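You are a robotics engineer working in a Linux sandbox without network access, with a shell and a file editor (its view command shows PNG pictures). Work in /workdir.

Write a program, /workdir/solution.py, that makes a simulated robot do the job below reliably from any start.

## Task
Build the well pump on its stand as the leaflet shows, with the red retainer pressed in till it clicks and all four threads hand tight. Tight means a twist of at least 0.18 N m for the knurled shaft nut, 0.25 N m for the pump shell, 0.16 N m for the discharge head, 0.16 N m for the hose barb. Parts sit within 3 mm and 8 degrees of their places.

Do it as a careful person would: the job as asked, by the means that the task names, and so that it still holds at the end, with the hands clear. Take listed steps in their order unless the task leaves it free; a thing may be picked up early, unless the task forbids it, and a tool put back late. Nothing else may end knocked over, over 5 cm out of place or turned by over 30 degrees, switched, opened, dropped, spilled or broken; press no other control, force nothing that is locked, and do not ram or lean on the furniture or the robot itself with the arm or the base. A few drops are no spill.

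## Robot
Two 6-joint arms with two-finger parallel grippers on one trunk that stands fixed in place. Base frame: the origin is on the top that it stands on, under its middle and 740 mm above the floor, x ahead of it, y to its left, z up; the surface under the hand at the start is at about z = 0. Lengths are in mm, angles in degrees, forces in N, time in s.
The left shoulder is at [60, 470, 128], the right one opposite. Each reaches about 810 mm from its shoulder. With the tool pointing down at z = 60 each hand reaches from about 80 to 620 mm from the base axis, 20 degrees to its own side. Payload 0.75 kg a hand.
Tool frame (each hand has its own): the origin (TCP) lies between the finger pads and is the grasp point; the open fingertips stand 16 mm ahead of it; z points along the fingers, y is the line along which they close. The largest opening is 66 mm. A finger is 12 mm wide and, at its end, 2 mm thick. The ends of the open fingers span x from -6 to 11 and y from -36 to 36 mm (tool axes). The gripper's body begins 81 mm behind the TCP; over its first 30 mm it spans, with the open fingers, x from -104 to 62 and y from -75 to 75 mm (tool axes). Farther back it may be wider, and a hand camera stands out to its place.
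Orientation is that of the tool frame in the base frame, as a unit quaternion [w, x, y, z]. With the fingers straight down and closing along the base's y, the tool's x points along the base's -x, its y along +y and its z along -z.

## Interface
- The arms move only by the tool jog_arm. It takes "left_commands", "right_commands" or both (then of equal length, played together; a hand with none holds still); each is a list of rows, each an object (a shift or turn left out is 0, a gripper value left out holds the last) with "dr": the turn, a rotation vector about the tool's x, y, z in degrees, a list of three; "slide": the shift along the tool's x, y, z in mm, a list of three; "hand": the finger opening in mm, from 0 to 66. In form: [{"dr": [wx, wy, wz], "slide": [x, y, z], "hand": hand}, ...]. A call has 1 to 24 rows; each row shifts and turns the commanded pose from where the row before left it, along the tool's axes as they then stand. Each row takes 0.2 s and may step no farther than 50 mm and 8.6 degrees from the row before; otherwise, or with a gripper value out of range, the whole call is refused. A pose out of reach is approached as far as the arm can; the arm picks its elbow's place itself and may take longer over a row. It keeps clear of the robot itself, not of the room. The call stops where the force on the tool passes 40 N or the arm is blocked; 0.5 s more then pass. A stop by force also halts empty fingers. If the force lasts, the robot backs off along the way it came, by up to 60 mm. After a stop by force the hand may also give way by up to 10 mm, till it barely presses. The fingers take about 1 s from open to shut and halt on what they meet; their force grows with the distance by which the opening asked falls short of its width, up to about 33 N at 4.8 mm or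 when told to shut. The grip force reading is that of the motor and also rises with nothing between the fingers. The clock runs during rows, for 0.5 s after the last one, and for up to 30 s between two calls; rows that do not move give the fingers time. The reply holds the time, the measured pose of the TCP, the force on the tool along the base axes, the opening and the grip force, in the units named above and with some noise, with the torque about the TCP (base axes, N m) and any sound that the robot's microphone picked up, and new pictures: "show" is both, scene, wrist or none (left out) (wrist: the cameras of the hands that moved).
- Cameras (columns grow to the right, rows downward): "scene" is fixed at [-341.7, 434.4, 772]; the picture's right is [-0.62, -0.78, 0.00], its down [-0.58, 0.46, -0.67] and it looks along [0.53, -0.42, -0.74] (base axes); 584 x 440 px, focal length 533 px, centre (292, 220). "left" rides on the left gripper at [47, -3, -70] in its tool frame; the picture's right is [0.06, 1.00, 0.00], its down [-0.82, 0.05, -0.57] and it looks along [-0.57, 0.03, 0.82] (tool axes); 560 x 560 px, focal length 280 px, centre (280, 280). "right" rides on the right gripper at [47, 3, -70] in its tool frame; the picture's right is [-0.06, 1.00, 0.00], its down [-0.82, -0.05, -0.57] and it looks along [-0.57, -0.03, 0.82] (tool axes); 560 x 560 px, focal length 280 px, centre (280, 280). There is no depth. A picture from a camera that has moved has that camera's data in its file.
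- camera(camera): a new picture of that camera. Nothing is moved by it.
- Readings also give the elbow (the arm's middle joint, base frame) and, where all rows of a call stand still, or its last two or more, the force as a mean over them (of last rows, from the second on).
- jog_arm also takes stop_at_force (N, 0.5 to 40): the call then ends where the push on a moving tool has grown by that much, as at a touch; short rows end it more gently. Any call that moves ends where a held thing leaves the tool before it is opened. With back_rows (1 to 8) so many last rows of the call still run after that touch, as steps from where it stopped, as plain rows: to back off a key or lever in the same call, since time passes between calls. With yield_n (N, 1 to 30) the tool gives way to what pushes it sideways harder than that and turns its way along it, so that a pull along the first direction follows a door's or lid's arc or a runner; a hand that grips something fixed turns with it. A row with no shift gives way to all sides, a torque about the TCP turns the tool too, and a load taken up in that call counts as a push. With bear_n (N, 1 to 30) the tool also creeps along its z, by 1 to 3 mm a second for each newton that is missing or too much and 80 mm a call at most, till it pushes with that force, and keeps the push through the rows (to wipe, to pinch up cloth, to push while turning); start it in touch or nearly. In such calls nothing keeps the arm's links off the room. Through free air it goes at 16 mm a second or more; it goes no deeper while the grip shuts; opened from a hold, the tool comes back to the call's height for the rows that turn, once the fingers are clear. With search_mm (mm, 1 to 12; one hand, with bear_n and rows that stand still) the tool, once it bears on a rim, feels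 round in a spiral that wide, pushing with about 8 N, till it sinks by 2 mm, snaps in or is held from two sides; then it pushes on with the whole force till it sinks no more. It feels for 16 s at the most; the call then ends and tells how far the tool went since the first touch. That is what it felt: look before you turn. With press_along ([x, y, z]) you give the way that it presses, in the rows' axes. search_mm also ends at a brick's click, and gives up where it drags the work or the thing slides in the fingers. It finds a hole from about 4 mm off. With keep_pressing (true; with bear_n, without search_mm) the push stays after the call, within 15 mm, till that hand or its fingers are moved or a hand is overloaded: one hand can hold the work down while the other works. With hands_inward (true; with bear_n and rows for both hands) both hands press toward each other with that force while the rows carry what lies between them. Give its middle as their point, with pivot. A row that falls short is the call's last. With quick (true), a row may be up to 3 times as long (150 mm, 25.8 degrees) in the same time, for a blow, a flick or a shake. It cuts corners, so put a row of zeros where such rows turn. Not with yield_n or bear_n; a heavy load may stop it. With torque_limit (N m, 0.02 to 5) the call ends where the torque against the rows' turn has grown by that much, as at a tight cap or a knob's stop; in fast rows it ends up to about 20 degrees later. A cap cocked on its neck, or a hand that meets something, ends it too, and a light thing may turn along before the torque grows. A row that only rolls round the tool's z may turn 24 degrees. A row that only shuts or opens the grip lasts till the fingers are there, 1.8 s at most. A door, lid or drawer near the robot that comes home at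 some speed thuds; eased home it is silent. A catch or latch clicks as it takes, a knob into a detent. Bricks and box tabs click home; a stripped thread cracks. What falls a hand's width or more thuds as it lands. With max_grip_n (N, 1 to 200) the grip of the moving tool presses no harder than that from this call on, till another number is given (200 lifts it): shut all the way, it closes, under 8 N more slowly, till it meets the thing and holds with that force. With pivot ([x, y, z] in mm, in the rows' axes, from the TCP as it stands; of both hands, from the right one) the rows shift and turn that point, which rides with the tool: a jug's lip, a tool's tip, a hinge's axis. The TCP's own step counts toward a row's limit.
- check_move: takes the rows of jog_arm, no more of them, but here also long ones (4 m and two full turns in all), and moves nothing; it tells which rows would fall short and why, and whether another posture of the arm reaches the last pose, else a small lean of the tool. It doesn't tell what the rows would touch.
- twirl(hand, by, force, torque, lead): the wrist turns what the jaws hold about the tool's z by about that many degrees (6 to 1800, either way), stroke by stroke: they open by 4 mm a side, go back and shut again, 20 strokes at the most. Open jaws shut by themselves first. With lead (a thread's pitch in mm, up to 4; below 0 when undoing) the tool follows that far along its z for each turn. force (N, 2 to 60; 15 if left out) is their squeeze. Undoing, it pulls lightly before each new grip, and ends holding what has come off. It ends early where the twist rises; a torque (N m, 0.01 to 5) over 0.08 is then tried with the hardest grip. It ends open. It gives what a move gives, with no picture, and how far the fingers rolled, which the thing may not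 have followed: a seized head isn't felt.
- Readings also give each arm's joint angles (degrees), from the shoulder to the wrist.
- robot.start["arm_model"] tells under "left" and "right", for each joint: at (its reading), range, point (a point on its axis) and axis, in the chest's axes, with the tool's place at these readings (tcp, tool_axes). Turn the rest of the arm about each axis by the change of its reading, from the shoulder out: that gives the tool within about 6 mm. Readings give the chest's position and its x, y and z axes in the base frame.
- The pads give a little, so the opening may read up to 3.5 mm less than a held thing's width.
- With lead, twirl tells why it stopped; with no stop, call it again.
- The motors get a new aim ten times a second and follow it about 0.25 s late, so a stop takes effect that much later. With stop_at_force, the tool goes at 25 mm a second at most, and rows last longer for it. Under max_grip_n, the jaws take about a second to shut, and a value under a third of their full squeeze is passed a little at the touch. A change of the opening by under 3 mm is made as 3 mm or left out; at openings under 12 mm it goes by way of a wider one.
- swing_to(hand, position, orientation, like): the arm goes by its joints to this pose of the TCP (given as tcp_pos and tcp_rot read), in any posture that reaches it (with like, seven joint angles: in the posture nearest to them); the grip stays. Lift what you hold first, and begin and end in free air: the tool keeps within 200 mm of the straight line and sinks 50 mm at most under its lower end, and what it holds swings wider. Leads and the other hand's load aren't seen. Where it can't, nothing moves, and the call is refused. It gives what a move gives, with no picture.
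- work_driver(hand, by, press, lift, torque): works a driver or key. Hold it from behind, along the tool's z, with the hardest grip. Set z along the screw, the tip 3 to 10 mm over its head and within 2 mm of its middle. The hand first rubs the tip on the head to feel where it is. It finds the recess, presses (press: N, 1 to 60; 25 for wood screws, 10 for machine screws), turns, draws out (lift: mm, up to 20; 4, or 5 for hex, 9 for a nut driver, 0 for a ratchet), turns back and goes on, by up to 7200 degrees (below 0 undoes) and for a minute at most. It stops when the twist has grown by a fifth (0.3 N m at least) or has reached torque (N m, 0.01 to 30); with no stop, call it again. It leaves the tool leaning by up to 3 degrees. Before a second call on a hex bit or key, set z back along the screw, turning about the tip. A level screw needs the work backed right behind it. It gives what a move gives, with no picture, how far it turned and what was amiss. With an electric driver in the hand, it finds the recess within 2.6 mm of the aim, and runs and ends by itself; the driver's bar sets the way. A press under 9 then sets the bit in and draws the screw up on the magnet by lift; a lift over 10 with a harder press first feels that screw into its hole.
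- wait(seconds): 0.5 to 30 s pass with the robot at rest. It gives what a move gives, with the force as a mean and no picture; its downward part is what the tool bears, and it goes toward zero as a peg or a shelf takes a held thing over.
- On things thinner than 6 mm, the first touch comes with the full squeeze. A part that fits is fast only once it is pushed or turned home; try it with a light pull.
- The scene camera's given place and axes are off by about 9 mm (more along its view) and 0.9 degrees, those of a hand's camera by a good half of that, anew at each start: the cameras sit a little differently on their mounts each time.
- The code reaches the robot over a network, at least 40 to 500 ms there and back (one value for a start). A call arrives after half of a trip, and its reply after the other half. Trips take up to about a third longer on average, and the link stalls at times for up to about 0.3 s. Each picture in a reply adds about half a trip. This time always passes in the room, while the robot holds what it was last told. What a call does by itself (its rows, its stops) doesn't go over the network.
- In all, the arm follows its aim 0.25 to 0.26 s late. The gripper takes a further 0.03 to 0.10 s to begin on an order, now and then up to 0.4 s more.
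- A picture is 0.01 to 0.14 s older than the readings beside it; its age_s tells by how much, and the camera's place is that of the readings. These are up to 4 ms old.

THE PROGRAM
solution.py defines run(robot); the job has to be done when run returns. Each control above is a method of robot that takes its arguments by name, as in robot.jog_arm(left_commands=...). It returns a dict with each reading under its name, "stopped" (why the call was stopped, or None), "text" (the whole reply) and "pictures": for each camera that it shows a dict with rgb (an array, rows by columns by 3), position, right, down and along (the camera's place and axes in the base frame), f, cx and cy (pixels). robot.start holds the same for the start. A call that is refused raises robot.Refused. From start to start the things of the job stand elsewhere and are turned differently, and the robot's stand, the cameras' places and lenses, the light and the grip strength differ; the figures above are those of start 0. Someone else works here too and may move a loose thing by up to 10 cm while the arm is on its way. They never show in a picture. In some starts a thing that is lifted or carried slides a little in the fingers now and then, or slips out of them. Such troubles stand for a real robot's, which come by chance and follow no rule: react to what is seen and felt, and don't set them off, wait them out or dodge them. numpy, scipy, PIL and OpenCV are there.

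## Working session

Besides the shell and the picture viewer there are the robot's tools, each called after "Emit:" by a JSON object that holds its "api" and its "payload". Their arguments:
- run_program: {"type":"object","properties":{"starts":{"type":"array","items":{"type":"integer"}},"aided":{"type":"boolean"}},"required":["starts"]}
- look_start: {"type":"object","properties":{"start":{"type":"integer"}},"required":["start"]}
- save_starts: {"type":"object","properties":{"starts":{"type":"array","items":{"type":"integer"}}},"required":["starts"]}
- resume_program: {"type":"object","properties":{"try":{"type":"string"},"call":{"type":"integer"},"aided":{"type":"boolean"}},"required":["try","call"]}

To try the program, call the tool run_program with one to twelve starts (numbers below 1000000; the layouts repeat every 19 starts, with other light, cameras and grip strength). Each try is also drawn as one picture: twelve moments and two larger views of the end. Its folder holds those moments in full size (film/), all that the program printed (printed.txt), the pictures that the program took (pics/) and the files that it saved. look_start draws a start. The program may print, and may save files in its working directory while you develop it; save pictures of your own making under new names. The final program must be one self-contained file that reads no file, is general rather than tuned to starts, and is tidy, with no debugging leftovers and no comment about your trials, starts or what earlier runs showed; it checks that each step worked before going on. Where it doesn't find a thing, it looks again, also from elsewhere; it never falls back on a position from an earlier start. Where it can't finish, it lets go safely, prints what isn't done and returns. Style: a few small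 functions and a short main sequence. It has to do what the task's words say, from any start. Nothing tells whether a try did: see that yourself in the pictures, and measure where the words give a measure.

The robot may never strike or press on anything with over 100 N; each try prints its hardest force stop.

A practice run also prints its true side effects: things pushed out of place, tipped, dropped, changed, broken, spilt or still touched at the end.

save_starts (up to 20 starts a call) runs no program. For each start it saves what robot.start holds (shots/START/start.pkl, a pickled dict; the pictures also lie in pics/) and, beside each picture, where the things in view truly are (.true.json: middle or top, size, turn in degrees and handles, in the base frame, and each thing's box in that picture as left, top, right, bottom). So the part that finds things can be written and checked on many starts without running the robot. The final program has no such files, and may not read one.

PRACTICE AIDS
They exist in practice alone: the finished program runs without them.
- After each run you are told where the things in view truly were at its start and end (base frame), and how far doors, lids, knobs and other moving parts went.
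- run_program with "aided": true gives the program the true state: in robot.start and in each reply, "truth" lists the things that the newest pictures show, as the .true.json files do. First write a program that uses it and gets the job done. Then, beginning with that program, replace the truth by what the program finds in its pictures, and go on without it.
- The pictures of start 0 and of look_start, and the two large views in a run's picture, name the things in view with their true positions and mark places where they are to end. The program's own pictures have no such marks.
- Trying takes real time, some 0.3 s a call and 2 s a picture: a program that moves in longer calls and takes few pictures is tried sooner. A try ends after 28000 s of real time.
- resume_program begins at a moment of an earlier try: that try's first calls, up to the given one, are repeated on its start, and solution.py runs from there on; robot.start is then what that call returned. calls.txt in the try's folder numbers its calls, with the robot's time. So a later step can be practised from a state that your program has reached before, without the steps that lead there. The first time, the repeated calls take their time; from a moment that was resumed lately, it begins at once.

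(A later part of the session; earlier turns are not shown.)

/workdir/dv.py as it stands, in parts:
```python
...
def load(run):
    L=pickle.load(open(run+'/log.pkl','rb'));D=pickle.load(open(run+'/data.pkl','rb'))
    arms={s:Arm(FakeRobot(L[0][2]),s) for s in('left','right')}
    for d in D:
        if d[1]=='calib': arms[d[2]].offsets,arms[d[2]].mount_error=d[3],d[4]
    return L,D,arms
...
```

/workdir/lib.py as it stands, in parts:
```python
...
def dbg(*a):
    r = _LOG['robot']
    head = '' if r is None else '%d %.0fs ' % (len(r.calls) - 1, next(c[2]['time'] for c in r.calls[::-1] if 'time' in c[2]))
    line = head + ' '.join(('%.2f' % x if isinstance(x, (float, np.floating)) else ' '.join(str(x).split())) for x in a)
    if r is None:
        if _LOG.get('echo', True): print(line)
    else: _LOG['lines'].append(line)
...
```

```bash
cd /workdir && cat src/j_build.py src/z_dev.py
```

```text
# ---------------------------------------------------------------- building

# Where a part that did not go on is tried next: shifts along x and y, and a turn.
TRIALS = [(0, 0, 0), (0, 0, 0), (1.2, 0, 5), (-1.2, 0, -5), (0, 1.2, 10), (0, -1.2, -10),
          (1.6, 1.6, 16), (-1.6, -1.6, -16), (1.6, -1.6, 24), (-1.6, 1.6, -24)]
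STROKE = 320.0    # how far the hand turns a thread in one grip
ROLL_FRICTION = 0.16    # the most that the wrist's own friction adds to a twist's reading


def fitting(bench, arm, step, held):
    """The best way to bring a held part down the pump: the cost, its turn about the axis, the height to let go at."""
    points, best = bench.obstacles(arm, *bench.on_pump()), (np.inf, 0, step.rest)
    for angle in range(0, 360, step.symmetry):
        top = on_pump(arm, bench.pump.height + 12, angle) @ inverse(held)
        above, roll = awkwardness(arm, [top], opening_for(step.kind), points), abs(arm.solve(top)[3]) / 15
        for drop in range(0, step.drop + 1, 5):
            if above + roll + drop / 2 < best[0]:
                poses = [on_pump(arm, step.rest + drop + z, angle) @ inverse(held) for z in (-2, 25)]
                cost = max(above, awkwardness(arm, poses, opening_for(step.kind), points)) + roll + drop / 2
                best = min(best, (cost, angle, step.rest + drop))
    return best


def fetch(bench, step):
    """Takes a part for the step in a grip with which it can be fitted. Returns the arm that holds it."""
    height = step.kind.waist[1]

    @cache
    def afterwards(arm, yaw, pitch):
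        return fitting(bench, arm, step, inverse(grip_at(height, yaw, pitch)))[0] + pitch / 20

    for _ in range(4):
        parts = bench.on_pump() or [part for part in bench.parts if part.kind is step.kind]
        if not parts:
            raise Trouble('no %s is to be seen' % step.kind.name)
        options = [(cost + afterwards(arm, yaw % step.symmetry, pitch), part, arm, yaw, pitch)
                   for part in parts if tilt_of(part.pose) < 45
                   for cost, arm, yaw, pitch in grips_on(bench, part, height, (0, 10, 20, 30, 38, 45, 52))]
        for cost, part, arm, yaw, pitch in bench.ranked(options):
            if cost < (np.inf if bench.on_pump() else 30):
                dbg('fetch', cost)  #DBG
                pick(bench, arm, part, grip_at(height, yaw, pitch))
                return arm
        rearrange(bench, parts)
        if step.kind is SHELL:    # its label may have been hidden as it lay
            look_around(bench, bench.busy)
    raise Trouble('the %s cannot be gripped as it has to be' % step.kind.name)


def look_at_work(bench, arm):
    """Measures the held part, and the pump unless the shell hides it. Returns False if the pump is not at its place."""
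    view = look_at_load(arm)
    return arm.load.kind is SHELL or look_at_stand(bench, arm, [view])


def in_tight_fit(arm, step):
    """Whether the held part is so far into its tight fit that a pull on it would drag the stand."""
    return height_over(arm, arm.stand) < step.tight - 4


def backs_off(arm, axis):
    """Lifts the held part a little, too weakly to lift the pump with it. Tells whether it came free."""
    arm.settle()
    start = height_over(arm, axis)
    for lift in (6.5, 9.5, 12):
        arm.feel(over(arm, axis, start + lift))
        dbg('back', height_over(arm, axis) - start, arm.reply.get(arm.side + '_mean force'))  #DBG
        if height_over(arm, axis) > start + 5:
            return True
    arm.settle()
    return False


def lower(arm, step, axis, gates, end):
    """Brings the held part down an axis, setting it right over each gate. Tells whether it got to the end."""
    for gate in sorted(gates, reverse=True):
        if press(arm, axis, gate + 12) > gate + 14:
            return False
        if height_over(arm, axis) > gate + 3:
            arm.go(over(arm, axis, gate + 6), step=5)
            height = np.clip(height_over(arm, axis), gate + 4, gate + 8)
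            arm.trim(over(arm, axis, height), arm.load.pose[:3, 3], (0.8, 0.8, 3))
    height = press(arm, axis, end - 6 * (end == step.rest), step.rest, step.tight)
    return height < step.rest + step.drop + (2.5 if step.thread else 1.8)


def line_up(bench, arm, step):
    """Brings the held part over the pump, turned as suits the arm. Returns that turn and the height to let go at."""
    angle = None
    for _ in range(3):
        before, (cost, angle, end) = angle, fitting(bench, arm, step, arm.load.pose)
        dbg('fitting', cost, angle, end, arm.solve(over(arm, on_pump(arm, 0, angle), end)))  #DBG
        if cost == np.inf:
            raise Trouble('the %s sits badly in the fingers' % step.kind.name)
        if before is not None and abs(wrap(angle - before)) <= 10:
            break
        bench.travel(arm, over(arm, on_pump(arm, 0, angle), bench.pump.height + 12), look=True)
        if not look_at_work(bench, arm):
            raise Trouble('the stand is not where it was')
    return angle, end


def fit(bench, arm, step):
    """Brings the held part down the pump to its rest, and lets go. Where it catches, it is lifted and tried anew."""
    if on_axis(arm, arm.pose @ arm.load.pose):
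        now = turn_of(inverse(arm.stand) @ arm.pose @ arm.load.pose)[2]
        angle, end = now - wrap(now, step.symmetry), step.rest
        if not in_tight_fit(arm, step):
            backs_off(arm, on_pump(arm, 0, angle))
    else:
        angle, end = line_up(bench, arm, step)
    gates, freed, stuck = list(step.gates), 0, 0
    while freed < len(TRIALS) and stuck < 3:
        x, y, twist = TRIALS[freed]
        axis = shift([x, y, 0]) @ on_pump(arm, 0, angle + twist * (step.kind is IMPELLER))
        if lower(arm, step, axis, gates, end) or in_tight_fit(arm, step):
            return release(bench, arm, bench.shape_on_axis(step), on_pump(arm, step.rest, angle))
        caught = height_over(arm, axis)
        dbg('CAUGHT', caught, end)  #DBG
        if caught > step.tight and min(abs(caught - gate) for gate in gates) > 12:
            gates.append(caught)
        if backs_off(arm, axis):
            freed += 1
        else:
            stuck += 1
        look_at_work(bench, arm)
        if tilt_of(arm.pose @ arm.load.pose) > 12 or slack(arm, arm.solve(over(arm, axis, caught))) < -5:
            raise Trouble('the %s has turned in the fingers' % step.kind.name)
    raise Trouble('the %s does not go on' % step.kind.name)


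def click_in(bench, step):
    """Presses the retainer home with the fingertips, one on either side of the poppet's stem."""
    if bench.busy.clicked:
        return
    arm, held = bench.nearer_arm(), inverse(grip_at(step.kind.shape.height + 4.5, 0, 0))
    axis = on_pump(arm, 0, fitting(bench, arm, step, held)[1])
    above = shift(15 * Z) @ axis @ shift(Z * step.rest) @ inverse(held)
    bench.travel(arm, above, hand=22)
    arm.trim(above, PADS, (1.5, 1.5, 5))
    arm.load = Part(step.kind, held)
    press(arm, axis, step.seat - 9, tight=step.rest + 3)
    arm.load = None
    arm.go(shift(20 * Z) @ above, step=10)
    arm.grip(opening_for(step.kind))
    if not arm.clicked:
        raise Trouble('the retainer has not clicked')


def round_part(arm, step, height, roll=0.0, centre=0.0):
    """The tool's pose upright round a part at this height, with the last joint at roll and the axis at x = centre."""
    T = arm.stand @ tool(Z * (max(height, step.seat) + step.kind.waist[1] + PADS[2]), 0)
    return T @ turn(Z * (roll - arm.solve(T)[5])) @ shift(-X * centre)


def get_ready(arm, step, height, roll, centre=0.0):
    arm.roll(roll - arm.angles[5])
    arm.trim(round_part(arm, step, height, roll, centre), PADS * Z, (1.3, 1.3, 2.5))


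def look_at_thread(bench, arm, step, height):
    """Measures the part on its thread, which also tells how far the stand has slid. Returns its height."""
    (part,) = bench.on_pump()
    part.pose, support = measure(bench.shape_on_axis(step), on_pump(arm, max(height, step.seat)), [arm.look()], 8, 8)
    dbg('on thread', (inverse(arm.stand) @ part.pose)[:3, 3], tilt_of(part.pose), support)  #DBG
    if support < STILL_THERE:
        raise Trouble('the %s is not on its thread' % step.kind.name)
    height = (inverse(arm.stand) @ part.pose)[2, 3]
    bench.move_stand(arm, shift((part.pose - on_pump(arm, height))[:3, 3] * (1, 1, 0)) @ arm.stand)
    return height


def stroke(arm, step, height):
    """Turns the part by most of a turn in a light grip. Tells whether it ran freely all the way."""
    get_ready(arm, step, height, -STROKE / 2)
    arm.grip(0, force=15 if step.kind is NUT else 10)
    ran = arm.roll(STROKE, step.thread[0] * STROKE / 360, torque_limit=0.12)
    dbg('stroke', apply(inverse(arm.stand) @ arm.pose, PADS * Z), arm.angles[5], arm.width, arm.twist)  #DBG
    if not ran:
        arm.settle()
    arm.grip(opening_for(step.kind))
    return ran


def tighten(arm, step):
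    """Turns the part on in small steps in a hard grip. Tells whether its twist got well over the one asked for."""
    wanted, twists, held = step.thread[1], [0], 0
    get_ready(arm, step, step.seat, -40, PADS[0])
    arm.grip(0)
    arm.settle(5)   # pressed down, the stand does not turn along
    while held < 2.3 * wanted and len(twists) < 17:
        arm.roll(3.0 if step.kind is NUT else 1.5)
        twists.append(arm.twist)
        held = max(held, min(twists[-2:]))
        dbg('twist', arm.angles[5], arm.twist, arm.width)  #DBG
    arm.settle(3)
    arm.grip(opening_for(step.kind))
    print('The %s took a twist of %.2f N m.' % (step.kind.name, held))
    return held > wanted + ROLL_FRICTION


def screw(bench, step):
    """Turns the part that rests on its thread down to its seat, stroke by stroke, and tightens it."""
    (part,), (pitch, _), arm = bench.on_pump(), step.thread, bench.nearer_arm()
    height = (inverse(bench.busy.stand) @ part.pose)[2, 3]
    bench.travel(arm, round_part(arm, step, height + 12), hand=opening_for(step.kind), look=True)
    height = look_at_thread(bench, arm, step, height)
    arm.go(round_part(arm, step, height), step=4)
    for _ in range(14):
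        ran = stroke(arm, step, height)
        height -= ran * pitch * STROKE / 360
        if not ran or height < step.seat - 2 * pitch:
            get_ready(arm, step, height, -40, PADS[0])
            height = look_at_thread(bench, arm, step, height)
            if sits(arm, step, part.pose, step.seat) and tighten(arm, step):
                return draw_back(arm)
    raise Trouble('the %s does not get tight' % step.kind.name)


def free_hand(bench):
    """Leaves the hand empty and clear of things: a held part is set down, unless it sits fast on the pump."""
    arm = bench.busy
    if not holds(arm):
        return withdraw(arm, min(max(arm.width, 25) + 15, FULL_OPEN))
    T = arm.pose @ arm.load.pose
    if on_axis(arm, T) and height_over(arm, arm.stand) < bench.pump.height + 5:
        rise = bench.pump.height + 12 - height_over(arm, arm.stand)
        if in_tight_fit(arm, bench.todo[0]) or not backs_off(arm, T):
            return release(bench, arm, bench.shape_on_axis(bench.todo[0]))
        arm.go(over(arm, T, rise), step=8)
    set_down(bench, arm)


def recover(bench, step):
    """After a mishap: frees the hand and looks for the parts again, on the other side too if need be."""
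    free_hand(bench)
    for arm in sorted(bench.arms, key=lambda arm: arm is not bench.busy):
        look_around(bench, arm)
        if step.kind not in bench.missing():
            break


def install(bench, step):
    """Does one step of the leaflet and checks it; after a mishap it is begun anew."""
    for mishaps in range(9):
        bench.mishaps = mishaps
        try:
            if mishaps:
                recover(bench, step)
            if not bench.placed(step):
                fit(bench, fetch(bench, step), step)
            if not bench.placed(step):
                raise Trouble('the %s is not home' % step.kind.name)
            if step.kind is RETAINER:
                click_in(bench, step)
            if step.thread:
                screw(bench, step)
            return bench.finish(step)
        except Trouble as trouble:
            dbg('TROUBLE', trouble)  #DBG
            print('Trying again:', trouble)
    raise Trouble('the %s could not be fitted' % step.kind.name)


def give_up(bench, trouble):
    """Tells what is not done, lets go of what is held, and takes the hand out of the way."""
    dbg('GAVE UP', trouble)  #DBG
    print('Stopped, as %s. Not done: %s.' % (trouble, ', '.join(step.kind.name for step in bench.todo) or 'parking'))
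    with suppress(Trouble):
        free_hand(bench)
    with suppress(Trouble):
        bench.park()


def run(robot):
    bench = Bench(robot)
    try:
        take_stock(bench)
        for step in LEAFLET:
            checkpoint(bench)  #DBG
            install(bench, step)
        bench.park()
        print('The pump is built.')
    except Trouble as trouble:
        give_up(bench, trouble)

import pickle, traceback, time
np.set_printoptions(precision=2, suppress=True, linewidth=220)
class Log:
    def __init__(s, robot):
        s._r = robot; s.start = robot.start; s.Refused = robot.Refused; s.calls = [('start', {}, robot.start)]
    def __getattr__(s, n):
        f = getattr(s._r, n)
        def g(**k):
            r = f(**k); s.calls.append((n, k, r)); return r
        return g
_LOG = {'robot': None, 'lines': [], 'data': []}
def dbg(*a):
    r = _LOG['robot']
    head = '' if r is None else '%d %.0fs ' % (len(r.calls) - 1, next(c[2]['time'] for c in r.calls[::-1] if 'time' in c[2]))
    line = head + ' '.join(('%.2f' % x if isinstance(x, (float, np.floating)) else ' '.join(str(x).split())) for x in a)
    if r is None:
        if _LOG.get('echo', True): print(line)
    else: _LOG['lines'].append(line)
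def keep(*a):
    r = _LOG['robot']
    if r is not None: _LOG['data'].append((len(r.calls) - 1,) + a)
def logged(main):
    def run(robot):
        robot = _LOG['robot'] = Log(robot); _LOG['lines'].clear(); _LOG['data'].clear(); keep('offset', OFFSET)
        try: main(robot)
        except Exception:
            dbg(traceback.format_exc()); print(traceback.format_exc()[-200:])
        finally:
            open('dbg.txt', 'w').write('\n'.join(_LOG['lines']) + '\n')
            pickle.dump(robot.calls, open('log.pkl', 'wb')); pickle.dump(_LOG['data'], open('data.pkl', 'wb'))
    return run
def checkpoint(bench, name=None):
    name = name or 's%d' % len(bench.done)
    kinds = {id(v): k for k, v in globals().items() if isinstance(v, Kind)}
    def arm(a):
        d = {k: v for k, v in vars(a).items() if k not in ('robot', 'reply', 'load')}
        d['load'] = a.load and (kinds[id(a.load.kind)], a.load.pose)
        return d
    state = dict(arms=[arm(a) for a in bench.arms], parts=[(kinds[id(p.kind)], p.pose) for p in bench.parts],
                 done=len(bench.done), busy=bench.arms.index(bench.busy), fixed=bench.fixed)
    keep('state', name, pickle.dumps(state)); dbg('=====', name, bench.todo[0].kind.name if bench.todo else '')
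def restore(robot, blob):
    state, g = pickle.loads(blob), globals()
    if 'built' in state:
        state = dict(arms=[state['right'], state['left']], parts=state['parts'], done=len(state['built']), fixed=state['rest']['fixed'],
                     busy=int(len(state['built']) in range(2, 12)))
        for d in state['arms']: d.update(push=np.zeros(6), heard='', spots=np.array([[x, y * d['sign'], 0.] for x in (130, 190) for y in (260, 200)]))
    bench = object.__new__(Bench); bench.fixed = state['fixed']; bench.arms = []; bench.mishaps = 0
    for d in state['arms']:
        a = object.__new__(Arm); vars(a).update(d); a.robot = robot; a.reply = {}
        a.load = a.load and Part(g[a.load[0]], a.load[1]); bench.arms.append(a)
    bench.parts = [Part(g[k], T) for k, T in state['parts']]; bench.busy = bench.arms[state['busy']]
    bench.done = LEAFLET[:state['done']]; bench.pump = pump_shape(bench.done)
    return bench
RESUME = None
OFFSET = 0
LAST = 99
_full_run = run
def run(robot):
    if not RESUME and LAST == 99: return _full_run(robot)
    bench = restore(robot, RESUME[1]) if RESUME else Bench(robot)
    if not RESUME: take_stock(bench)
    for step in bench.todo:
        checkpoint(bench)
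        if len(bench.done) >= LAST: return
        install(bench, step)
    checkpoint(bench); bench.park()
```

```bash
cd /workdir && cp -r src bak/src_042 && python build.py -x e5.py && ls runs | tail -8 && df -h . | tail -1
```

```text
041_start54
041_start56
042_start19
042_start21
042_start22
042_start24
042_start26
042_start28
/dev/vda        252G   11G   71G  14% /
```

Emit:
{"api": "run_program", "payload": {"starts": [19,21,22,24], "aided": true}}

```text
start 19: the program ran to its end; ended at 1245 s after 498 calls; force stops 0; side effects: none; picture: runs/043_start19/film.png
truly, at the start (base frame, mm): pump stand middle [195.0, -36.0, 93.0], turned -82.0 degrees; impeller middle [95.0, 284.0, 18.0], turned 66.0 degrees; diffuser middle [243.0, 352.0, 17.0], turned 162.0 degrees; impeller middle [97.0, 215.0, 18.0], turned -90.0 degrees; diffuser middle [247.0, 215.0, 19.0], turned -90.0 degrees; impeller middle [114.0, 119.0, 18.0], turned 12.0 degrees; diffuser middle [247.0, 133.0, 19.0], turned -90.0 degrees; impeller middle [29.0, 321.0, 18.0], turned -173.0 degrees; diffuser middle [173.0, 297.0, 19.0], turned -90.0 degrees; impeller middle [23.0, 215.0, 18.0], turned -90.0 degrees; diffuser middle [173.0, 215.0, 19.0], turned -90.0 degrees; inlet screen middle [61.0, -181.0, 21.0], turned -61.0 degrees; bearing sleeve middle [173.0, 160.0, 14.0], turned 19.0 degrees; valve poppet middle [129.0, -181.0, 29.0], turned -89.0 degrees; knurled shaft nut middle [-12.0, 127.0, 14.0], turned 169.0 degrees; pump shell middle [220.0, -269.0, 86.0], turned -89.0 degrees
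truly, at the end (base frame, mm): pump stand middle [195.0, -36.0, 93.0], turned -82.0 degrees; impeller middle [95.0, 284.0, 18.0], turned 66.0 degrees; diffuser middle [243.0, 352.0, 17.0], turned 162.0 degrees; impeller middle [97.0, 215.0, 18.0], turned -90.0 degrees; diffuser middle [247.0, 215.0, 19.0], turned -90.0 degrees; impeller middle [114.0, 119.0, 18.0], turned 12.0 degrees; diffuser middle [335.0, 379.0, 11.0], turned -45.0 degrees; impeller middle [29.0, 321.0, 18.0], turned -173.0 degrees; diffuser middle [173.0, 297.0, 19.0], turned -90.0 degrees; diffuser middle [173.0, 215.0, 19.0], turned -90.0 degrees; inlet screen middle [333.0, -228.0, 13.0], turned 66.0 degrees; bearing sleeve middle [371.0, 238.0, 6.0], turned -11.0 degrees; valve poppet middle [311.0, -129.0, 21.0], turned 47.0 degrees; knurled shaft nut middle [334.0, 310.0, 6.0], turned 172.0 degrees; pump shell middle [156.0, -263.0, 86.0], turned -62.0 degrees; discharge head middle [66.0, -247.0, 36.0], turned -129.0 degrees
t nut ok1,  head FAIL6, oppet ok1, shell ok1, leeve ok1, creen ok1, ainer ok1, eller ok1,  barb ok1, fuser ok1

start 21: the program ran to its end; ended at 2252 s after 758 calls; force stops 0; side effects: wp nut was dropped, not set down; wp shell was dropped, not set down; wp barb was dropped, not set down; wp head was dropped, not set down; picture: runs/043_start21/film.png
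truly, at the start (base frame, mm): pump stand middle [186.0, -30.0, 93.0], turned -158.0 degrees; impeller middle [87.0, 317.0, 18.0], turned 131.0 degrees; diffuser middle [271.0, 321.0, 19.0], turned -152.0 degrees; impeller middle [96.0, 216.0, 18.0], turned -91.0 degrees; diffuser middle [246.0, 214.0, 19.0], turned -91.0 degrees; impeller middle [95.0, 134.0, 18.0], turned -91.0 degrees; diffuser middle [237.0, 110.0, 19.0], turned 146.0 degrees; impeller middle [22.0, 325.0, 18.0], turned -89.0 degrees; diffuser middle [163.0, 308.0, 19.0], turned -2.0 degrees; impeller middle [22.0, 216.0, 18.0], turned -91.0 degrees; diffuser middle [183.0, 236.0, 19.0], turned 178.0 degrees; inlet screen middle [-20.0, -186.0, 18.0], turned -105.0 degrees; bearing sleeve middle [148.0, 148.0, 14.0], turned 105.0 degrees; valve poppet middle [165.0, -190.0, 29.0], turned 139.0 degrees; knurled shaft nut middle [43.0, 126.0, 14.0], turned 37.0 degrees; pump shell middle [225.0, -270.0, 86.0], turned -90.0 degrees
truly, at the end (base frame, mm): pump stand middle [186.0, -30.0, 93.0], turned -158.0 degrees; impeller middle [86.0, 317.0, 18.0], turned 132.0 degrees; diffuser middle [277.0, 331.0, 17.0], turned -151.0 degrees; impeller middle [96.0, 217.0, 18.0], turned -90.0 degrees; diffuser middle [246.0, 216.0, 19.0], turned -90.0 degrees; impeller middle [197.0, 397.0, 10.0], turned -70.0 degrees; diffuser middle [332.0, 150.0, 15.0], turned -171.0 degrees; impeller middle [21.0, 326.0, 18.0], turned -88.0 degrees; diffuser middle [162.0, 309.0, 19.0], turned -1.0 degrees; impeller middle [22.0, 217.0, 18.0], turned -90.0 degrees; diffuser middle [183.0, 237.0, 19.0], turned 179.0 degrees; inlet screen middle [224.0, -282.0, 21.0], turned -146.0 degrees; bearing sleeve middle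 [201.0, 151.0, 14.0], turned 39.0 degrees; valve poppet middle [171.0, -283.0, 19.0], turned -173.0 degrees; knurled shaft nut middle [295.0, 156.0, 10.0], turned -14.0 degrees; pump shell middle [337.0, 18.0, 27.0], turned -179.0 degrees
shell FAIL6, creen ok1, eller ok1, t nut ok2,  barb ok1, oppet FAIL6,  head FAIL6, fuser FAIL6, leeve ok1, ainer ok1

start 22: the program ran to its end; ended at 2580 s after 900 calls; force stops 0; side effects: none; picture: runs/043_start22/film.png
truly, at the start (base frame, mm): pump stand middle [208.0, -32.0, 93.0], turned 163.0 degrees; impeller middle [113.0, 314.0, 18.0], turned 172.0 degrees; diffuser middle [180.0, 367.0, 11.0], turned 1.0 degrees; impeller middle [97.0, 215.0, 18.0], turned -90.0 degrees; diffuser middle [247.0, 215.0, 19.0], turned -90.0 degrees; impeller middle [77.0, 148.0, 18.0], turned 117.0 degrees; diffuser middle [258.0, 131.0, 19.0], turned 145.0 degrees; impeller middle [27.0, 327.0, 18.0], turned -78.0 degrees; diffuser middle [173.0, 297.0, 19.0], turned -90.0 degrees; impeller middle [40.0, 210.0, 18.0], turned 85.0 degrees; diffuser middle [173.0, 215.0, 19.0], turned -90.0 degrees; inlet screen middle [6.0, -148.0, 19.0], turned -39.0 degrees; bearing sleeve middle [148.0, 144.0, 14.0], turned -65.0 degrees; valve poppet middle [135.0, -180.0, 29.0], turned -90.0 degrees; knurled shaft nut middle [23.0, 133.0, 14.0], turned -90.0 degrees; pump shell middle [225.0, -270.0, 86.0], turned -90.0 degrees
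truly, at the end (base frame, mm): pump stand middle [208.0, -32.0, 93.0], turned 163.0 degrees; impeller middle [113.0, 314.0, 18.0], turned 172.0 degrees; diffuser middle [180.0, 367.0, 11.0], turned 1.0 degrees; impeller middle [98.0, 214.0, 18.0], turned -90.0 degrees; diffuser middle [247.0, 215.0, 19.0], turned -90.0 degrees; impeller middle [184.0, 51.0, 10.0], turned -22.0 degrees; diffuser middle [325.0, 150.0, 11.0], turned -139.0 degrees; impeller middle [27.0, 327.0, 18.0], turned -78.0 degrees; diffuser middle [173.0, 297.0, 19.0], turned -90.0 degrees; impeller middle [82.0, 263.0, 18.0], turned 101.0 degrees; diffuser middle [173.0, 215.0, 19.0], turned -90.0 degrees; inlet screen middle [56.0, -177.0, 21.0], turned -41.0 degrees; bearing sleeve middle [241.0, 138.0, 14.0], turned -82.0 degrees; valve poppet middle [156.0, -346.0, 11.0], turned 4.0 degrees; knurled shaft nut middle [338.0, 198.0, 6.0], turned 98.0 degrees; pump shell middle [261.0, -382.0, 78.0], turned -125.0 degrees
t nut ok1, eller FAIL6,  barb FAIL6, creen ok3, fuser FAIL6,  head ok1, oppet FAIL6, leeve ok1, shell ok1, ainer ok1

start 24: the program ran to its end; ended at 1711 s after 651 calls; force stops 0; side effects: none; picture: runs/043_start24/film.png
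truly, at the start (base frame, mm): pump stand middle [154.0, -28.0, 93.0], turned -69.0 degrees; impeller middle [105.0, 270.0, 18.0], turned -133.0 degrees; diffuser middle [247.0, 297.0, 19.0], turned -90.0 degrees; impeller middle [92.0, 201.0, 18.0], turned -61.0 degrees; diffuser middle [247.0, 215.0, 19.0], turned -90.0 degrees; impeller middle [97.0, 133.0, 18.0], turned -90.0 degrees; diffuser middle [360.0, 230.0, 11.0], turned 115.0 degrees; impeller middle [40.0, 285.0, 18.0], turned 1.0 degrees; diffuser middle [173.0, 297.0, 19.0], turned -90.0 degrees; impeller middle [23.0, 215.0, 18.0], turned -90.0 degrees; diffuser middle [173.0, 215.0, 19.0], turned -90.0 degrees; inlet screen middle [-16.0, -159.0, 18.0], turned -180.0 degrees; bearing sleeve middle [211.0, 149.0, 14.0], turned -51.0 degrees; valve poppet middle [135.0, -180.0, 29.0], turned -90.0 degrees; knurled shaft nut middle [-14.0, 151.0, 14.0], turned 101.0 degrees; pump shell middle [225.0, -270.0, 86.0], turned -90.0 degrees
truly, at the end (base frame, mm): 
 barb ok1, fuser FAIL6, shell ok2, oppet ok3, creen ok1, eller ok1,  head ok1, leeve ok1, t nut ok1, ainer FAIL6
```

```bash
cd /workdir && for r in runs/043_*; do echo == $r; grep -E "DROP|RECOVERED|TROUBLE|Traceback" $r/dbg.txt | cut -c1-150 | awk '{k=$0; sub(/^[0-9]+ [0-9]+s /,"",k); if(k!=p) print; p=k}'; done; cat ep.py
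```

```text
== runs/043_start19
27 83s DROP shaft nut [-10.4 127.83 52.47]
28 85s TROUBLE dropped
50 143s RECOVERED shaft nut 1
66 176s DROP discharge head [ 135.68 -326.62 156.72]
67 177s TROUBLE dropped
82 218s TROUBLE the discharge head cannot be gripped
165 456s DROP valve poppet [ 180.82 -125.09 186.89]
166 457s TROUBLE dropped
205 551s RECOVERED valve poppet 1
218 575s DROP pump shell [ 217.13 -277.43 50.88]
219 576s TROUBLE dropped
240 628s RECOVERED pump shell 1
255 655s DROP bearing sleeve [185.83 102.47 96.03]
256 656s TROUBLE dropped
276 709s RECOVERED bearing sleeve 1
292 749s DROP inlet screen [ 87.74 -166.26 205.46]
293 750s TROUBLE dropped
314 812s RECOVERED inlet screen 1
331 853s DROP retainer [ -7.22 -237. 115.78]
332 854s TROUBLE dropped
354 914s RECOVERED retainer 1
373 954s DROP impeller [ 20.98 270.39 98.49]
374 956s TROUBLE dropped
394 1012s RECOVERED impeller 1
410 1046s DROP hose barb [ 202.73 -111.51 157.28]
411 1048s TROUBLE dropped
447 1134s RECOVERED hose barb 1
461 1165s DROP diffuser [228.78 141.86 53.38]
462 1167s TROUBLE dropped
485 1224s RECOVERED diffuser 1
== runs/043_start21
28 88s DROP pump shell [ 220.25 -138.78 179.83]
29 90s TROUBLE dropped
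44 130s TROUBLE the pump shell cannot be gripped
126 368s DROP inlet screen [ -18.42 -191.41 53.08]
127 370s TROUBLE dropped
148 427s RECOVERED inlet screen 1
164 463s DROP impeller [114.55 112.28 73.34]
165 464s TROUBLE dropped
185 521s RECOVERED impeller 1
201 555s DROP shaft nut [112.14 147.29 191.86]
202 556s TROUBLE dropped
215 597s TROUBLE the shaft nut is not where it was
234 648s RECOVERED shaft nut 2
249 680s DROP hose barb [ 220.73 -192.21 120.43]
250 682s TROUBLE dropped
301 809s RECOVERED hose barb 1
317 838s DROP valve poppet [ 186.15 -113.66 149.17]
318 840s TROUBLE dropped
333 880s TROUBLE the valve poppet cannot be gripped
418 1125s DROP discharge head [ 181.09 -236.93 141.96]
419 1126s TROUBLE dropped
446 1213s TROUBLE missing
591 1780s DROP diffuser [330.03 223.45 69.21]
592 1781s TROUBLE dropped
608 1833s TROUBLE the diffuser is not where it was
690 2088s DROP bearing sleeve [124.15 133.53 163.47]
691 2089s TROUBLE dropped
713 2151s RECOVERED bearing sleeve 1
728 2180s DROP retainer [ 74.13 -191.12 135.03]
729 2182s TROUBLE dropped
749 2234s RECOVERED retainer 1
== runs/043_start22
27 89s DROP shaft nut [ 30.36 186.19 187.3 ]
28 90s TROUBLE dropped
69 190s RECOVERED shaft nut 1
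78 210s TROUBLE missing
99 269s DROP impeller [157.35 78.5 164.56]
100 271s TROUBLE dropped
126 361s TROUBLE missing
245 848s DROP hose barb [ 189.96 -178.06 120.3 ]
246 850s TROUBLE dropped
261 888s TROUBLE the hose barb cannot be gripped
346 1134s DROP inlet screen [ -13.83 -164.35 105.32]
347 1135s TROUBLE dropped
369 1195s RECOVERED inlet screen 1
372 1208s TROUBLE the right arm was held up
404 1295s RECOVERED inlet screen 3
419 1328s DROP diffuser [288.01 168.22 103.35]
420 1330s TROUBLE dropped
433 1371s TROUBLE the diffuser is not where it was
515 1631s DROP discharge head [ 142.94 -284.91 53.67]
516 1632s TROUBLE dropped
537 1687s RECOVERED discharge head 1
552 1721s DROP valve poppet [164.64 -97.47 204.05]
553 1723s TROUBLE dropped
585 1803s TROUBLE the valve poppet has not stayed where it was put
654 1961s TROUBLE the valve poppet is not where it was
683 2038s TROUBLE the valve poppet has not stayed where it was put
699 2082s TROUBLE the valve poppet cannot be gripped
739 2192s DROP bearing sleeve [191.6 112.55 92.43]
740 2194s TROUBLE dropped
758 2241s RECOVERED bearing sleeve 1
773 2270s DROP pump shell [ 246.78 -172.12 171.9 ]
774 2271s TROUBLE dropped
853 2476s RECOVERED pump shell 1
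868 2506s DROP retainer [ 135.37 -205.49 167.85]
869 2508s TROUBLE dropped
890 2561s RECOVERED retainer 1
== runs/043_start24
29 90s DROP hose barb [ 232.9 -159.43 115.33]
30 92s TROUBLE dropped
53 145s RECOVERED hose barb 1
69 180s DROP diffuser [312.56 137.82 169.65]
70 181s TROUBLE dropped
82 221s TROUBLE the diffuser is not where it was
171 486s DROP pump shell [ 207.58 -108.52 204.95]
172 488s TROUBLE dropped
200 560s TROUBLE the pump shell has not stayed where it was put
220 612s RECOVERED pump shell 2
233 638s DROP valve poppet [ 170.12 -139.87 90.35]
234 639s TROUBLE dropped
266 724s TROUBLE the valve poppet is not where it was
288 781s TROUBLE the fingers missed the valve poppet
358 943s RECOVERED valve poppet 3
376 986s DROP inlet screen [ -32.34 -204.71 259.59]
377 987s TROUBLE dropped
397 1047s RECOVERED inlet screen 1
412 1088s DROP impeller [ 28.44 185.69 82.24]
413 1089s TROUBLE dropped
433 1145s RECOVERED impeller 1
448 1177s DROP discharge head [ 145.14 -332.92 52.49]
449 1179s TROUBLE dropped
470 1235s RECOVERED discharge head 1
485 1266s DROP bearing sleeve [201.86 72.07 133.41]
486 1267s TROUBLE dropped
503 1313s RECOVERED bearing sleeve 1
518 1339s DROP shaft nut [ 30.36 151.27 111.4 ]
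519 1341s TROUBLE dropped
539 1398s RECOVERED shaft nut 1
550 1421s TROUBLE the right arm was held up
"""ep.py RUN name lo hi: compact episode: one line per call"""
import pickle,sys,re,numpy as np
run,name=sys.argv[1:3];lo,hi=map(int,sys.argv[3:5])
L=pickle.load(open(run+'/log.pkl','rb'));lines={}
for l in open(run+'/dbg.txt'):
    w=l.split(None,2);i=int(w[0])
    if lo<=i<=hi:
        t=re.sub(r'-?\d+\.\d*',lambda m:'%.1f'%float(m[0]) if abs(float(m[0]))>1 or ' press' in l or ' trim' in l else m[0],w[2].strip()).replace('[ ','[').replace(' ]',']')
        if t.startswith('press'):
            p=re.findall(r'\[([^\]]*)\]',t);t='press [%s] F%s Fz%s'%(p[0],t.split(']')[2].split()[0],p[2].split(',')[-1] if len(p)>2 else '')
        if t.startswith('trim'): t=t.split(']')[0]+']'
        lines.setdefault(i,[]).append(t[:80])
last=None
for i in range(lo,hi+1):
    T=L[i][2].get('truth',[]);st=[t for t in T if t['name']=='pump stand'];t=[t for t in T if name in t['name']];s=''
    if t and st:
        t=min(t,key=lambda t:abs(t['centre'][0]-st[0]['centre'][0])+abs(t['centre'][1]-st[0]['centre'][1])-t['centre'][2])
        s='T(%g %g z%g t%s)'%(t['centre'][0]-st[0]['centre'][0],t['centre'][1]-st[0]['centre'][1],t['centre'][2]-t['size'][2]/2,t.get('tilt'))+(' st t%s'%st[0]['tilt'] if st[0].get('tilt') else '')
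    if i in lines or s!=last: print(i,s if s!=last else '','; '.join(lines.get(i,[])))
    last=s
```

```bash
cd /workdir && cat > tr2.py <<'E'
"""tr2.py RUN name lo hi : truth of things called name (changes only) + dbg lines"""
import pickle,sys,re
run,name=sys.argv[1:3];lo,hi=map(int,sys.argv[3:5])
L=pickle.load(open(run+'/log.pkl','rb'));lines={}
for l in open(run+'/dbg.txt'):
    w=l.split(None,2);i=int(w[0])
    if lo<=i<=hi and not re.match('trim|press|stand|route',w[2]): lines.setdefault(i,[]).append(re.sub(r'(-?\d{2,})\.\d*',r'\1',w[2].strip()).replace('[ ','[').replace(' ]',']')[:90])
seen=set()
for i in range(0,hi+1):
    new=[]
    for t in L[i][2].get('truth',[]):
        if name in t['name']:
            k=(tuple(round(c/4) for c in t['centre']),round((t.get('tilt') or 0)/5))
            if k not in seen: seen.add(k);new.append('T(%s t%s)'%(t['centre'],t.get('tilt')))
    if i>=lo and (new or i in lines): print(i,*new,'; '.join(lines.get(i,[]))[:400])
E
python tr2.py runs/043_start19 head 64 96; echo; python tr2.py runs/043_start21 shell 26 45; echo; python tr2.py runs/043_start21 poppet 316 334; echo; python tr2.py runs/043_start21 head 417 447; echo; python tr2.py runs/043_start21 diffuser 590 609; echo;  python tr2.py runs/043_start22 impeller 98 127
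```

```text
64 gripped 55 [0.63 -0.37 2.02 0.27 -0.47 -0.24]
66 DROP discharge head [135 -326 156]
67 SOUND thud; TROUBLE dropped
82 label 597; not discharge head [98 -202 14] 0.00 0.21; not discharge head [423 -248 1.41] 0.00 0.20; not discharge head [234 -77 -2.95] 0.00 0.12; not discharge head [162 -86 -2.22] 0.00 0.15; not discharge head [151 -19 -3.86] 0.00 0.15; not discharge head [-110 -192 6.] 0.00 0.00; found discharge head [82 -190 35] 90 0.48; TROUBLE the discharge head cannot be gripped

26 T([224.0, -269.0, 86.0] t1) gripped 54 [0.12 -1.17 0.1 -0.33 0.14 -0.17]
27 T([222.0, -270.0, 128.0] t1) 
28 T([226.0, -130.0, 257.0] t3) DROP pump shell [220 -138 179]
29 T([336.0, 18.0, 27.0] t90) SOUND thud; TROUBLE dropped
44 found pump shell [336 88 27] 89 0.67; label 0; TROUBLE the pump shell cannot be gripped

316 T([166.0, -190.0, 72.0] t1) 
317 T([186.0, -108.0, 171.0] t2) DROP valve poppet [186 -113 149]
318 T([171.0, -283.0, 19.0] t105) SOUND thud; TROUBLE dropped
333 not valve poppet [173 -278 -1.79] 11 0.27; not valve poppet [365 -165 -4.46] 13 0.27; not valve poppet [-47 -249 13] 0.00 0.13; not valve poppet [497 -167 -2.97] 0.00 0.17; not valve poppet [459 -177 15] 0.00 0.15; not valve poppet [504 -167 -5.2] 0.00 0.15; not valve poppet [371 -136 3.44] 35 0.22; found valve poppet [170 -267 25] 104 0.51; TROUBLE the valve poppet cannot be gripped

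418 DROP discharge head [181 -236 141]
419 SOUND thud; TROUBLE dropped
434 not discharge head [162 -149 13] 0.00 0.27; not discharge head [231 -67 -3.03] 0.00 0.12; not discharge head [141 -28 -0.85] 0.00 0.13; not discharge head [162 -89 -2.51] 0.00 0.13; not discharge head [380 -137 -1.45] 0.00 0.20; not discharge head [161 -132 30] 87 0.23; not discharge head [125 -50 20] 81 0.17; not discharge head [206 -70 33] 110 0.17; not discharge head [170 -101 35] 102 0.15; on 
446 label 0; not discharge head [162 -146 13] 0.00 0.38; not discharge head [138 4.62 -0.41] 0.00 0.17; not discharge head [205 27 -3.08] 0.00 0.17; not discharge head [156 -124 7.63] 0.00 0.23; not discharge head [236 -29 -3.09] 0.00 0.13; not discharge head [143 -139 31] 85 0.27; not discharge head [135 -87 33] 88 0.20; not discharge head [115 1.48 45] 90 0.19; not discharge head [246 -3.94 29] 87 0

590 T([238.0, 110.0, 65.0] t0) 
591 T([328.0, 222.0, 78.0] t17) DROP diffuser [330 223 69]
592 T([332.0, 150.0, 15.0] t167) TROUBLE dropped
606 label 0; found diffuser [330 148 7.97] 16 0.49; fetch 12; pick left diffuser [330 148 7.97] 16 pitch 52
607 look diffuser [3.78 -0.69 -2.29 -0.82 -0.26 0.23] 0.42
608 look diffuser [-1.19 0.1 1.99 -0.03 0.77 0.04] 0.41; TROUBLE the diffuser is not where it was

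99 DROP impeller [157 78 164]
100 SOUND thud; TROUBLE dropped
113 not impeller [184 52 2.27] 0.00 0.25; not impeller [348 77 12] 0.00 0.20; not impeller [485 86 14] 0.00 0.13; not impeller [446 79 7.17] 0.00 0.10; not impeller [345 19 4.41] 0.00 0.22; not impeller [-35 95 0.12] 0.00 0.09; not impeller [344 -161 14] 43 0.30; not impeller [185 47 15] 71 0.28; not impeller [347 98 33] 84 0.33; not impeller [-37 136 26] 104 0.16; not impeller [487 85 19] 86 0.12; no
126 label 606; not impeller [183 49 15] 0.00 0.40; not impeller [341 -191 1.83] 0.00 0.20; not impeller [347 80 4.35] 0.00 0.26; not impeller [342 -74 5.25] 0.00 0.21; not impeller [339 -135 5.76] 0.00 0.23; not impeller [351 38 10] 53 0.26; not impeller [-47 -286 0.22] 0.00 0.09; not impeller [184 53 17] 76 0.28; not impeller [313 -209 21] 75 0.23; not impeller [338 77 21] 75 0.27; not impeller [345 
```

```bash
cd /workdir && python tr2.py runs/043_start22 barb 244 262; echo; python tr2.py runs/043_start22 screen 368 374; echo; python tr2.py runs/043_start22 diffuser 418 434; echo; python tr2.py runs/043_start22 poppet 551 700; echo; python tr2.py runs/043_start24 diffuser 68 83; echo;  python tr2.py runs/043_start24 poppet 232 360;  python tr2.py runs/043_start24 retainer 540 575
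```

```text
245 DROP hose barb [189 -178 120]
246 SOUND thud; TROUBLE dropped
261 label 558; not hose barb [153 -234 15] 0.00 0.29; found hose barb [170 -226 39] 108 0.50; TROUBLE the hose barb cannot be gripped

369 load [0.24 -0.04 -0.4 0.03 0.13 -0.04] 0.65 54; RECOVERED inlet screen 1; set down [190 -360 -0.5] 0.00
371 load [0.45 -1.25 0.97 -0.14 1.55 0.21] 0.63 54
372 CUT right ["right hand out of reach, approached as far as the arm can: row 3 (row 3: the a; TROUBLE the right arm was held up; set down [70 -96 -0.5] 0.00
373 CUT right ["right hand out of reach, approached as far as the arm can: row 2 (row 2: the a; TROUBLE the right arm was held up; set down [70 -96 -0.5] 0.00

419 DROP diffuser [288 168 103]
420 T([325.0, 150.0, 11.0] t180) TROUBLE dropped
432 found diffuser [323 153 2.56] 0.00 0.49; fetch 13; pick left diffuser [323 153 2.56] 0.00 pitch 45
433 look diffuser [0.19 -0.71 0.17 0.38 -0.02 -0.] 0.40; TROUBLE the diffuser is not where it was

551 T([135.0, -178.0, 75.0] t1) 
552 T([164.0, -97.0, 223.0] t2) DROP valve poppet [164 -97 204]
553 T([100.0, -106.0, 11.0] t105) SOUND thud; TROUBLE dropped
554 T([98.0, -27.0, 11.0] t105) 
555 T([114.0, -27.0, 11.0] t105) 
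568 label 520; not valve poppet [114 -28 14] 48 0.26; not valve poppet [182 45 -0.34] 0.00 0.22; not valve poppet [519 -367 13] 52 0.18; not valve poppet [359 94 17] 39 0.26; not valve poppet [338 -192 5.11] 31 0.26; not valve poppet [-49 -274 -3.13] 0.00 0.08; not valve poppet [473 -341 9.41] 0.00 0.16; found valve poppet [118 -8.5 19] 102 0.48; pick right valve poppet [118 -8.5 19] 102 pitch 60
569 look valve poppet [-0.65 -1.11 1.53 1.21 -0.06 -0.93] 0.54
570 look valve poppet [0.92 1.79 -0.71 1.85 -0.39 -0.21] 0.61
575 T([109.0, -26.0, 11.0] t105) gripped 10 [5.55 -3.17 -1.21 0.56 -0.14 -0.3]
576 T([104.0, -29.0, 46.0] t105) 
577 load [10 0.36 -11 -0.26 13 -0.89] 0.70 10; set down [163 -345 14] 90
578 T([148.0, -340.0, 188.0] t81) 
579 T([167.0, -346.0, 54.0] t104) load [0.21 -1.39 0.96 0.34 -0.35 0.37] 0.65 10
580 T([167.0, -351.0, 34.0] t104) 
581 T([165.0, -351.0, 28.0] t104) 
582 CUT right ["right hand out of reach, approached as far as the arm can: row 1 (row 1: the a
583 T([166.0, -351.0, 27.0] t104) 
584 T([179.0, -364.0, 11.0] t105) 
585 released valve poppet [6.56 -6.19 -6.49 25 76 -46] 0.41; TROUBLE the valve poppet has not stayed where it was put
601 label 670; not valve poppet [169 -353 -2.9] 0.00 0.26; not valve poppet [-44 -254 8.08] 0.00 0.10; not valve poppet [185 63 9.89] 44 0.28; not valve poppet [344 87 -4.15] 0.00 0.24; not valve poppet [334 -193 2.13] 0.00 0.25; not valve poppet [514 -333 10] 0.00 0.11; not valve poppet [351 88 9.41] 0.00 0.21; found valve poppet [165 -349 18] 104 0.54; pick right valve poppet [165 -349 18] 104 pitch
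602 look valve poppet [1.62 -0.04 0.45 0.24 0.22 0.03] 0.57
603 look valve poppet [-1.14 1.47 -0.92 0.69 0.69 -0.09] 0.59
605 T([183.0, -360.0, 11.0] t105) gripped 10 [-3.1 -2.09 -0.55 -0. 0.42 0.36]
606 T([182.0, -361.0, 56.0] t105) 
607 load [-0.63 -1.29 1.13 0.06 -0.03 0.1] 0.64 10; set down [63 -85 14] 90
608 T([86.0, -97.0, 59.0] t90) load [0.69 -0.37 -1.05 -0.13 0.33 -0.23] 0.63 10
609 T([83.0, -95.0, 36.0] t90) 
610 T([83.0, -96.0, 28.0] t90) 
611 T([83.0, -97.0, 20.0] t89) 
612 T([83.0, -97.0, 14.0] t90) 
613 T([85.0, -97.0, 12.0] t101) 
614 T([85.0, -98.0, 11.0] t104) 
617 T([85.0, -99.0, 11.0] t105) 
618 released valve poppet [3.88 -2.89 25 27 102 -21] 0.57; pick right valve poppet [67 -88 20] 105 pitch 130
620 look valve poppet [-0.88 -0.76 -2.21 -0.39 -0.47 -0.36] 0.47
621 look valve poppet [-1.17 0.6 1.48 0.05 0.2 -0.22] 0.46
626 T([81.0, -100.0, 11.0] t105) gripped 10 [1.23 3.1 -1.33 0.85 0.54 -0.14]
627 T([74.0, -110.0, 46.0] t105) 
628 load [1.32 -0.9 -2.76 -0.72 4.71 -0.68] 0.54 10; set down [102 -96 14] 90
629 T([44.0, -189.0, 132.0] t143) 
630 T([81.0, -97.0, 57.0] t87) load [-0.45 -1.11 0.21 0.28 0.28 0.27] 0.53 10
631 T([80.0, -97.0, 37.0] t86) 
632 T([80.0, -97.0, 28.0] t86) 
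633 T([80.0, -97.0, 18.0] t86) 
634 T([79.0, -97.0, 14.0] t92) 
637 T([76.0, -97.0, 11.0] t105) 
638 released valve poppet [-4.24 -0.73 20 -133 -23 100] 0.65; pick right valve poppet [98 -96 20] 106 pitch 130
639 look valve poppet [-0.75 -0.08 -0.62 -0.16 2.08 0.36] 0.55
640 look valve poppet [0.17 0.23 0.06 -0.06 -0.26 0.27] 0.45
641 T([77.0, -96.0, 12.0] t102) gripped 10 [-0.75 0.04 0.83 -0.05 -0.22 0.33]
642 T([78.0, -96.0, 57.0] t102) 
643 load [0.26 -1.78 -0.21 -0.07 2.35 0.07] 0.46 10; set down [102 -96 14] 90
644 load [0.19 0.6 0.6 0.13 -0.08 0.14] 0.46 10
647 T([80.0, -96.0, 19.0] t85) 
652 released valve poppet [-5.36 -0.13 18 -132 -23 98] 0.67; pick right valve poppet [97 -96 20] 106 pitch 140
653 look valve poppet [-0.16 -0.13 1.03 -0.05 0.04 0.16] 0.48
654 look valve poppet [-0.25 0.29 -0.86 -0.14 -0.55 0.43] 0.40; TROUBLE the valve poppet is not where it was
670 label 478; pick right valve poppet [96 -97 20] 105 pitch 130
671 look valve poppet [-0.88 1.75 -1.71 -0.03 0.7 0.13] 0.43
672 look valve poppet [1.49 -0.03 1.24 0.01 0.05 -0.02] 0.45
673 gripped 10 [-0.23 2.46 0.85 0.57 -0.4 -0.23]
674 T([78.0, -96.0, 57.0] t103) 
675 load [0.1 -1.69 -0.58 0.1 2.88 -0.81] 0.53 10; set down [192 -374 14] 90
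676 T([252.0, -339.0, 124.0] t93) 
677 T([174.0, -358.0, 59.0] t85) load [-0.23 -0.03 0.12 0.02 -0.43 0.02] 0.55 10
678 T([175.0, -361.0, 37.0] t86) 
679 T([175.0, -361.0, 32.0] t86) 
680 CUT right ["right hand out of reach, approached as far as the arm can: row 1 (row 1: the a
682 T([156.0, -346.0, 11.0] t105) 
683 released valve poppet [-8.97 2.67 8.83 -127 30 64] 0.38; TROUBLE the valve poppet has not stayed where it was put
699 label 551; not valve poppet [170 -354 -0.51] 0.00 0.22; not valve poppet [186 61 10] 41 0.30; not valve poppet [358 91 16] 30 0.26; not valve poppet [334 -186 -0.92] 0.00 0.25; not valve poppet [372 -378 6.] 0.00 0.00; not valve poppet [-42 -282 7.44] 0.00 0.11; not valve poppet [339 -301 12] 12 0.24; found valve poppet [172 -361 18] 104 0.50; TROUBLE the valve poppet cannot be gripped

68 T([247.0, 298.0, 65.0] t0) 
69 T([309.0, 142.0, 181.0] t12) DROP diffuser [312 137 169]
70 SOUND thud; TROUBLE dropped
81 found diffuser [327 175 0.08] 0.00 0.53; fetch 13; pick left diffuser [327 175 0.08] 0.00 pitch 45
82 look diffuser [-1.71 -0.67 1.58 0.19 -0.26 0.] 0.40; TROUBLE the diffuser is not where it was

233 DROP valve poppet [170 -139 90]
234 TROUBLE dropped
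249 label 137; not valve poppet [111 -129 6.54] 0.00 0.29; not valve poppet [334 100 -0.63] 0.00 0.28; not valve poppet [384 -236 1.97] 20 0.28; not valve poppet [398 -186 13] 0.00 0.25; not valve poppet [344 102 13] 0.00 0.26; not valve poppet [114 -62 3.61] 0.00 0.24; not valve poppet [476 -293 4.97] 0.00 0.20; found valve poppet [123 -126 18] 103 0.53; pick right valve poppet [123 -126 18] 103 pitc
250 look valve poppet [1.39 -1.51 2.05 -0.47 -0.53 0.51] 0.53
251 look valve poppet [-0.4 0.27 -0.88 -0.05 -0.1 -0.03] 0.49
253 gripped 10 [-0.29 0.25 0.05 0.91 0.46 0.66]
255 load [1.08 2.71 -0.48 0.7 -1.32 0.92] 0.46 10; set down [228 -218 14] 90
256 load [0.01 -0.38 -0.76 -0.03 -3.28 -0.05] 0.39 10
264 released valve poppet [-4.31 3.26 16 -123 40 89] 0.53; pick right valve poppet [224 -215 26] 107 pitch 130
265 look valve poppet [-0.22 0.24 1.85 0.54 0.84 0.3] 0.45
266 look valve poppet [0.25 -0.04 -0.79 0.5 0.75 0.15] 0.41; TROUBLE the valve poppet is not where it was
282 label 151; pick right valve poppet [224 -214 26] 105 pitch 140
283 look valve poppet [0.14 -0.94 0.49 -0.29 -0.39 -0.02] 0.47
284 look valve poppet [0.49 -0.44 -0.73 -0.19 -0.47 -0.46] 0.45
288 gripped 17 [0.96 -0.96 -1.13 -0.3 -0.82 0.91]; TROUBLE the fingers missed the valve poppet
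304 label 198; not valve poppet [205 -202 -2.63] 0.00 0.30; not valve poppet [335 101 -2.36] 0.00 0.27; not valve poppet [389 -275 4.69] 0.00 0.18; not valve poppet [347 107 9.05] 0.00 0.25; not valve poppet [387 -236 -0.69] 8.86 0.27; not valve poppet [395 -289 -2.19] 15 0.27; not valve poppet [109 -68 1.52] 0.00 0.26; found valve poppet [224 -215 25] 103 0.54; pick right valve poppet [224 -215 25] 1
306 look valve poppet [-0.09 2.86 0.18 -0.34 -0.33 0.22] 0.59
307 look valve poppet [0.79 -0.54 -0.3 -0.46 -0.57 -0.02] 0.63
308 gripped 10 [-0.22 -0.63 -1.26 -0.35 -0.07 -0.44]
310 load [-0.5 0.59 0.17 -0. -0.14 -0.01] 0.62 10; set down [183 -253 14] 90
312 load [6.48 0.72 1.37 2.87 20 2.56] 0.79 10
320 released valve poppet [-3.09 0.63 12 23 88 -22] 0.57; pick right valve poppet [180 -252 22] 90 pitch 60
322 look valve poppet [3.23 0.85 -3.35 2.78 4.65 0.91] 0.48
323 look valve poppet [-0.17 -0.33 5.27 3.02 5.49 0.74] 0.45
324 gripped 10 [0.84 0.06 -1.14 2.79 5.2 0.71]
326 load [0.17 0.4 -0.92 -0.06 0.09 0.14] 0.46 10; set down [183 -274 14] 90
327 load [0.67 -0.46 1.67 -0.04 -0.36 0.08] 0.46 10
337 released valve poppet [1.96 1.58 21 -25 98 21] 0.44; pick right valve poppet [185 -272 23] 100 pitch 50
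339 look valve poppet [-0.64 -2.85 0.45 0.39 -0.51 0.49] 0.47
340 look valve poppet [0.44 0.27 0.72 0.13 -0.15 0.2] 0.50
341 gripped 10 [0.18 -0.35 0.62 -0.03 0.04 -0.03]
343 load [6.62 1.61 0.1 1.92 14 3.79] 0.75 10; set down [202 -264 -0.5] 0.00
345 load [-1.72 -2.52 0.37 -0.23 -0.56 -0.21] 0.57 10
353 released valve poppet [5.08 3.37 -3.2 -0.24 0.39 -141] 0.79; fetch 3.23; pick right valve poppet [207 -260 8.05] 0.35 pitch 10
354 look valve poppet [0.5 -0.31 -0.78 0.34 0.51 0.] 0.78
355 look valve poppet [-0.03 0.32 0.51 -0.01 0.09 0.] 0.69
356 gripped 10 [0.71 1.05 1.88 -0.17 0.27 -0.13]
358 load [0.3 1.25 -0.4 -0.45 0.28 0.08] 0.66 10; RECOVERED valve poppet 3; set down [202 -264 -0.5] 0.00
360 load [2.68 -0.42 -0.06 -0.16 0.02 0.03] 0.68 10
540 load [-0.37 0.17 0.74 -0.1 0.35 0.] 0.62 25
548 released shaft nut [-0.77 1.05 1.84 0.04 -0.38 14] 0.71; ===== s16 retainer; pick right retainer [60 -325 6.97] 25 pitch 20
550 CUT right ["right hand out of reach, approached as far as the arm can: row 21 (row 21: the; TROUBLE the right arm was held up
565 label 136; pick right retainer [60 -325 7.32] 25 pitch 20
566 CUT right ["right hand out of reach, approached as far as the arm can: row 9 (row 9: the a; TROUBLE the right arm was held up
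```

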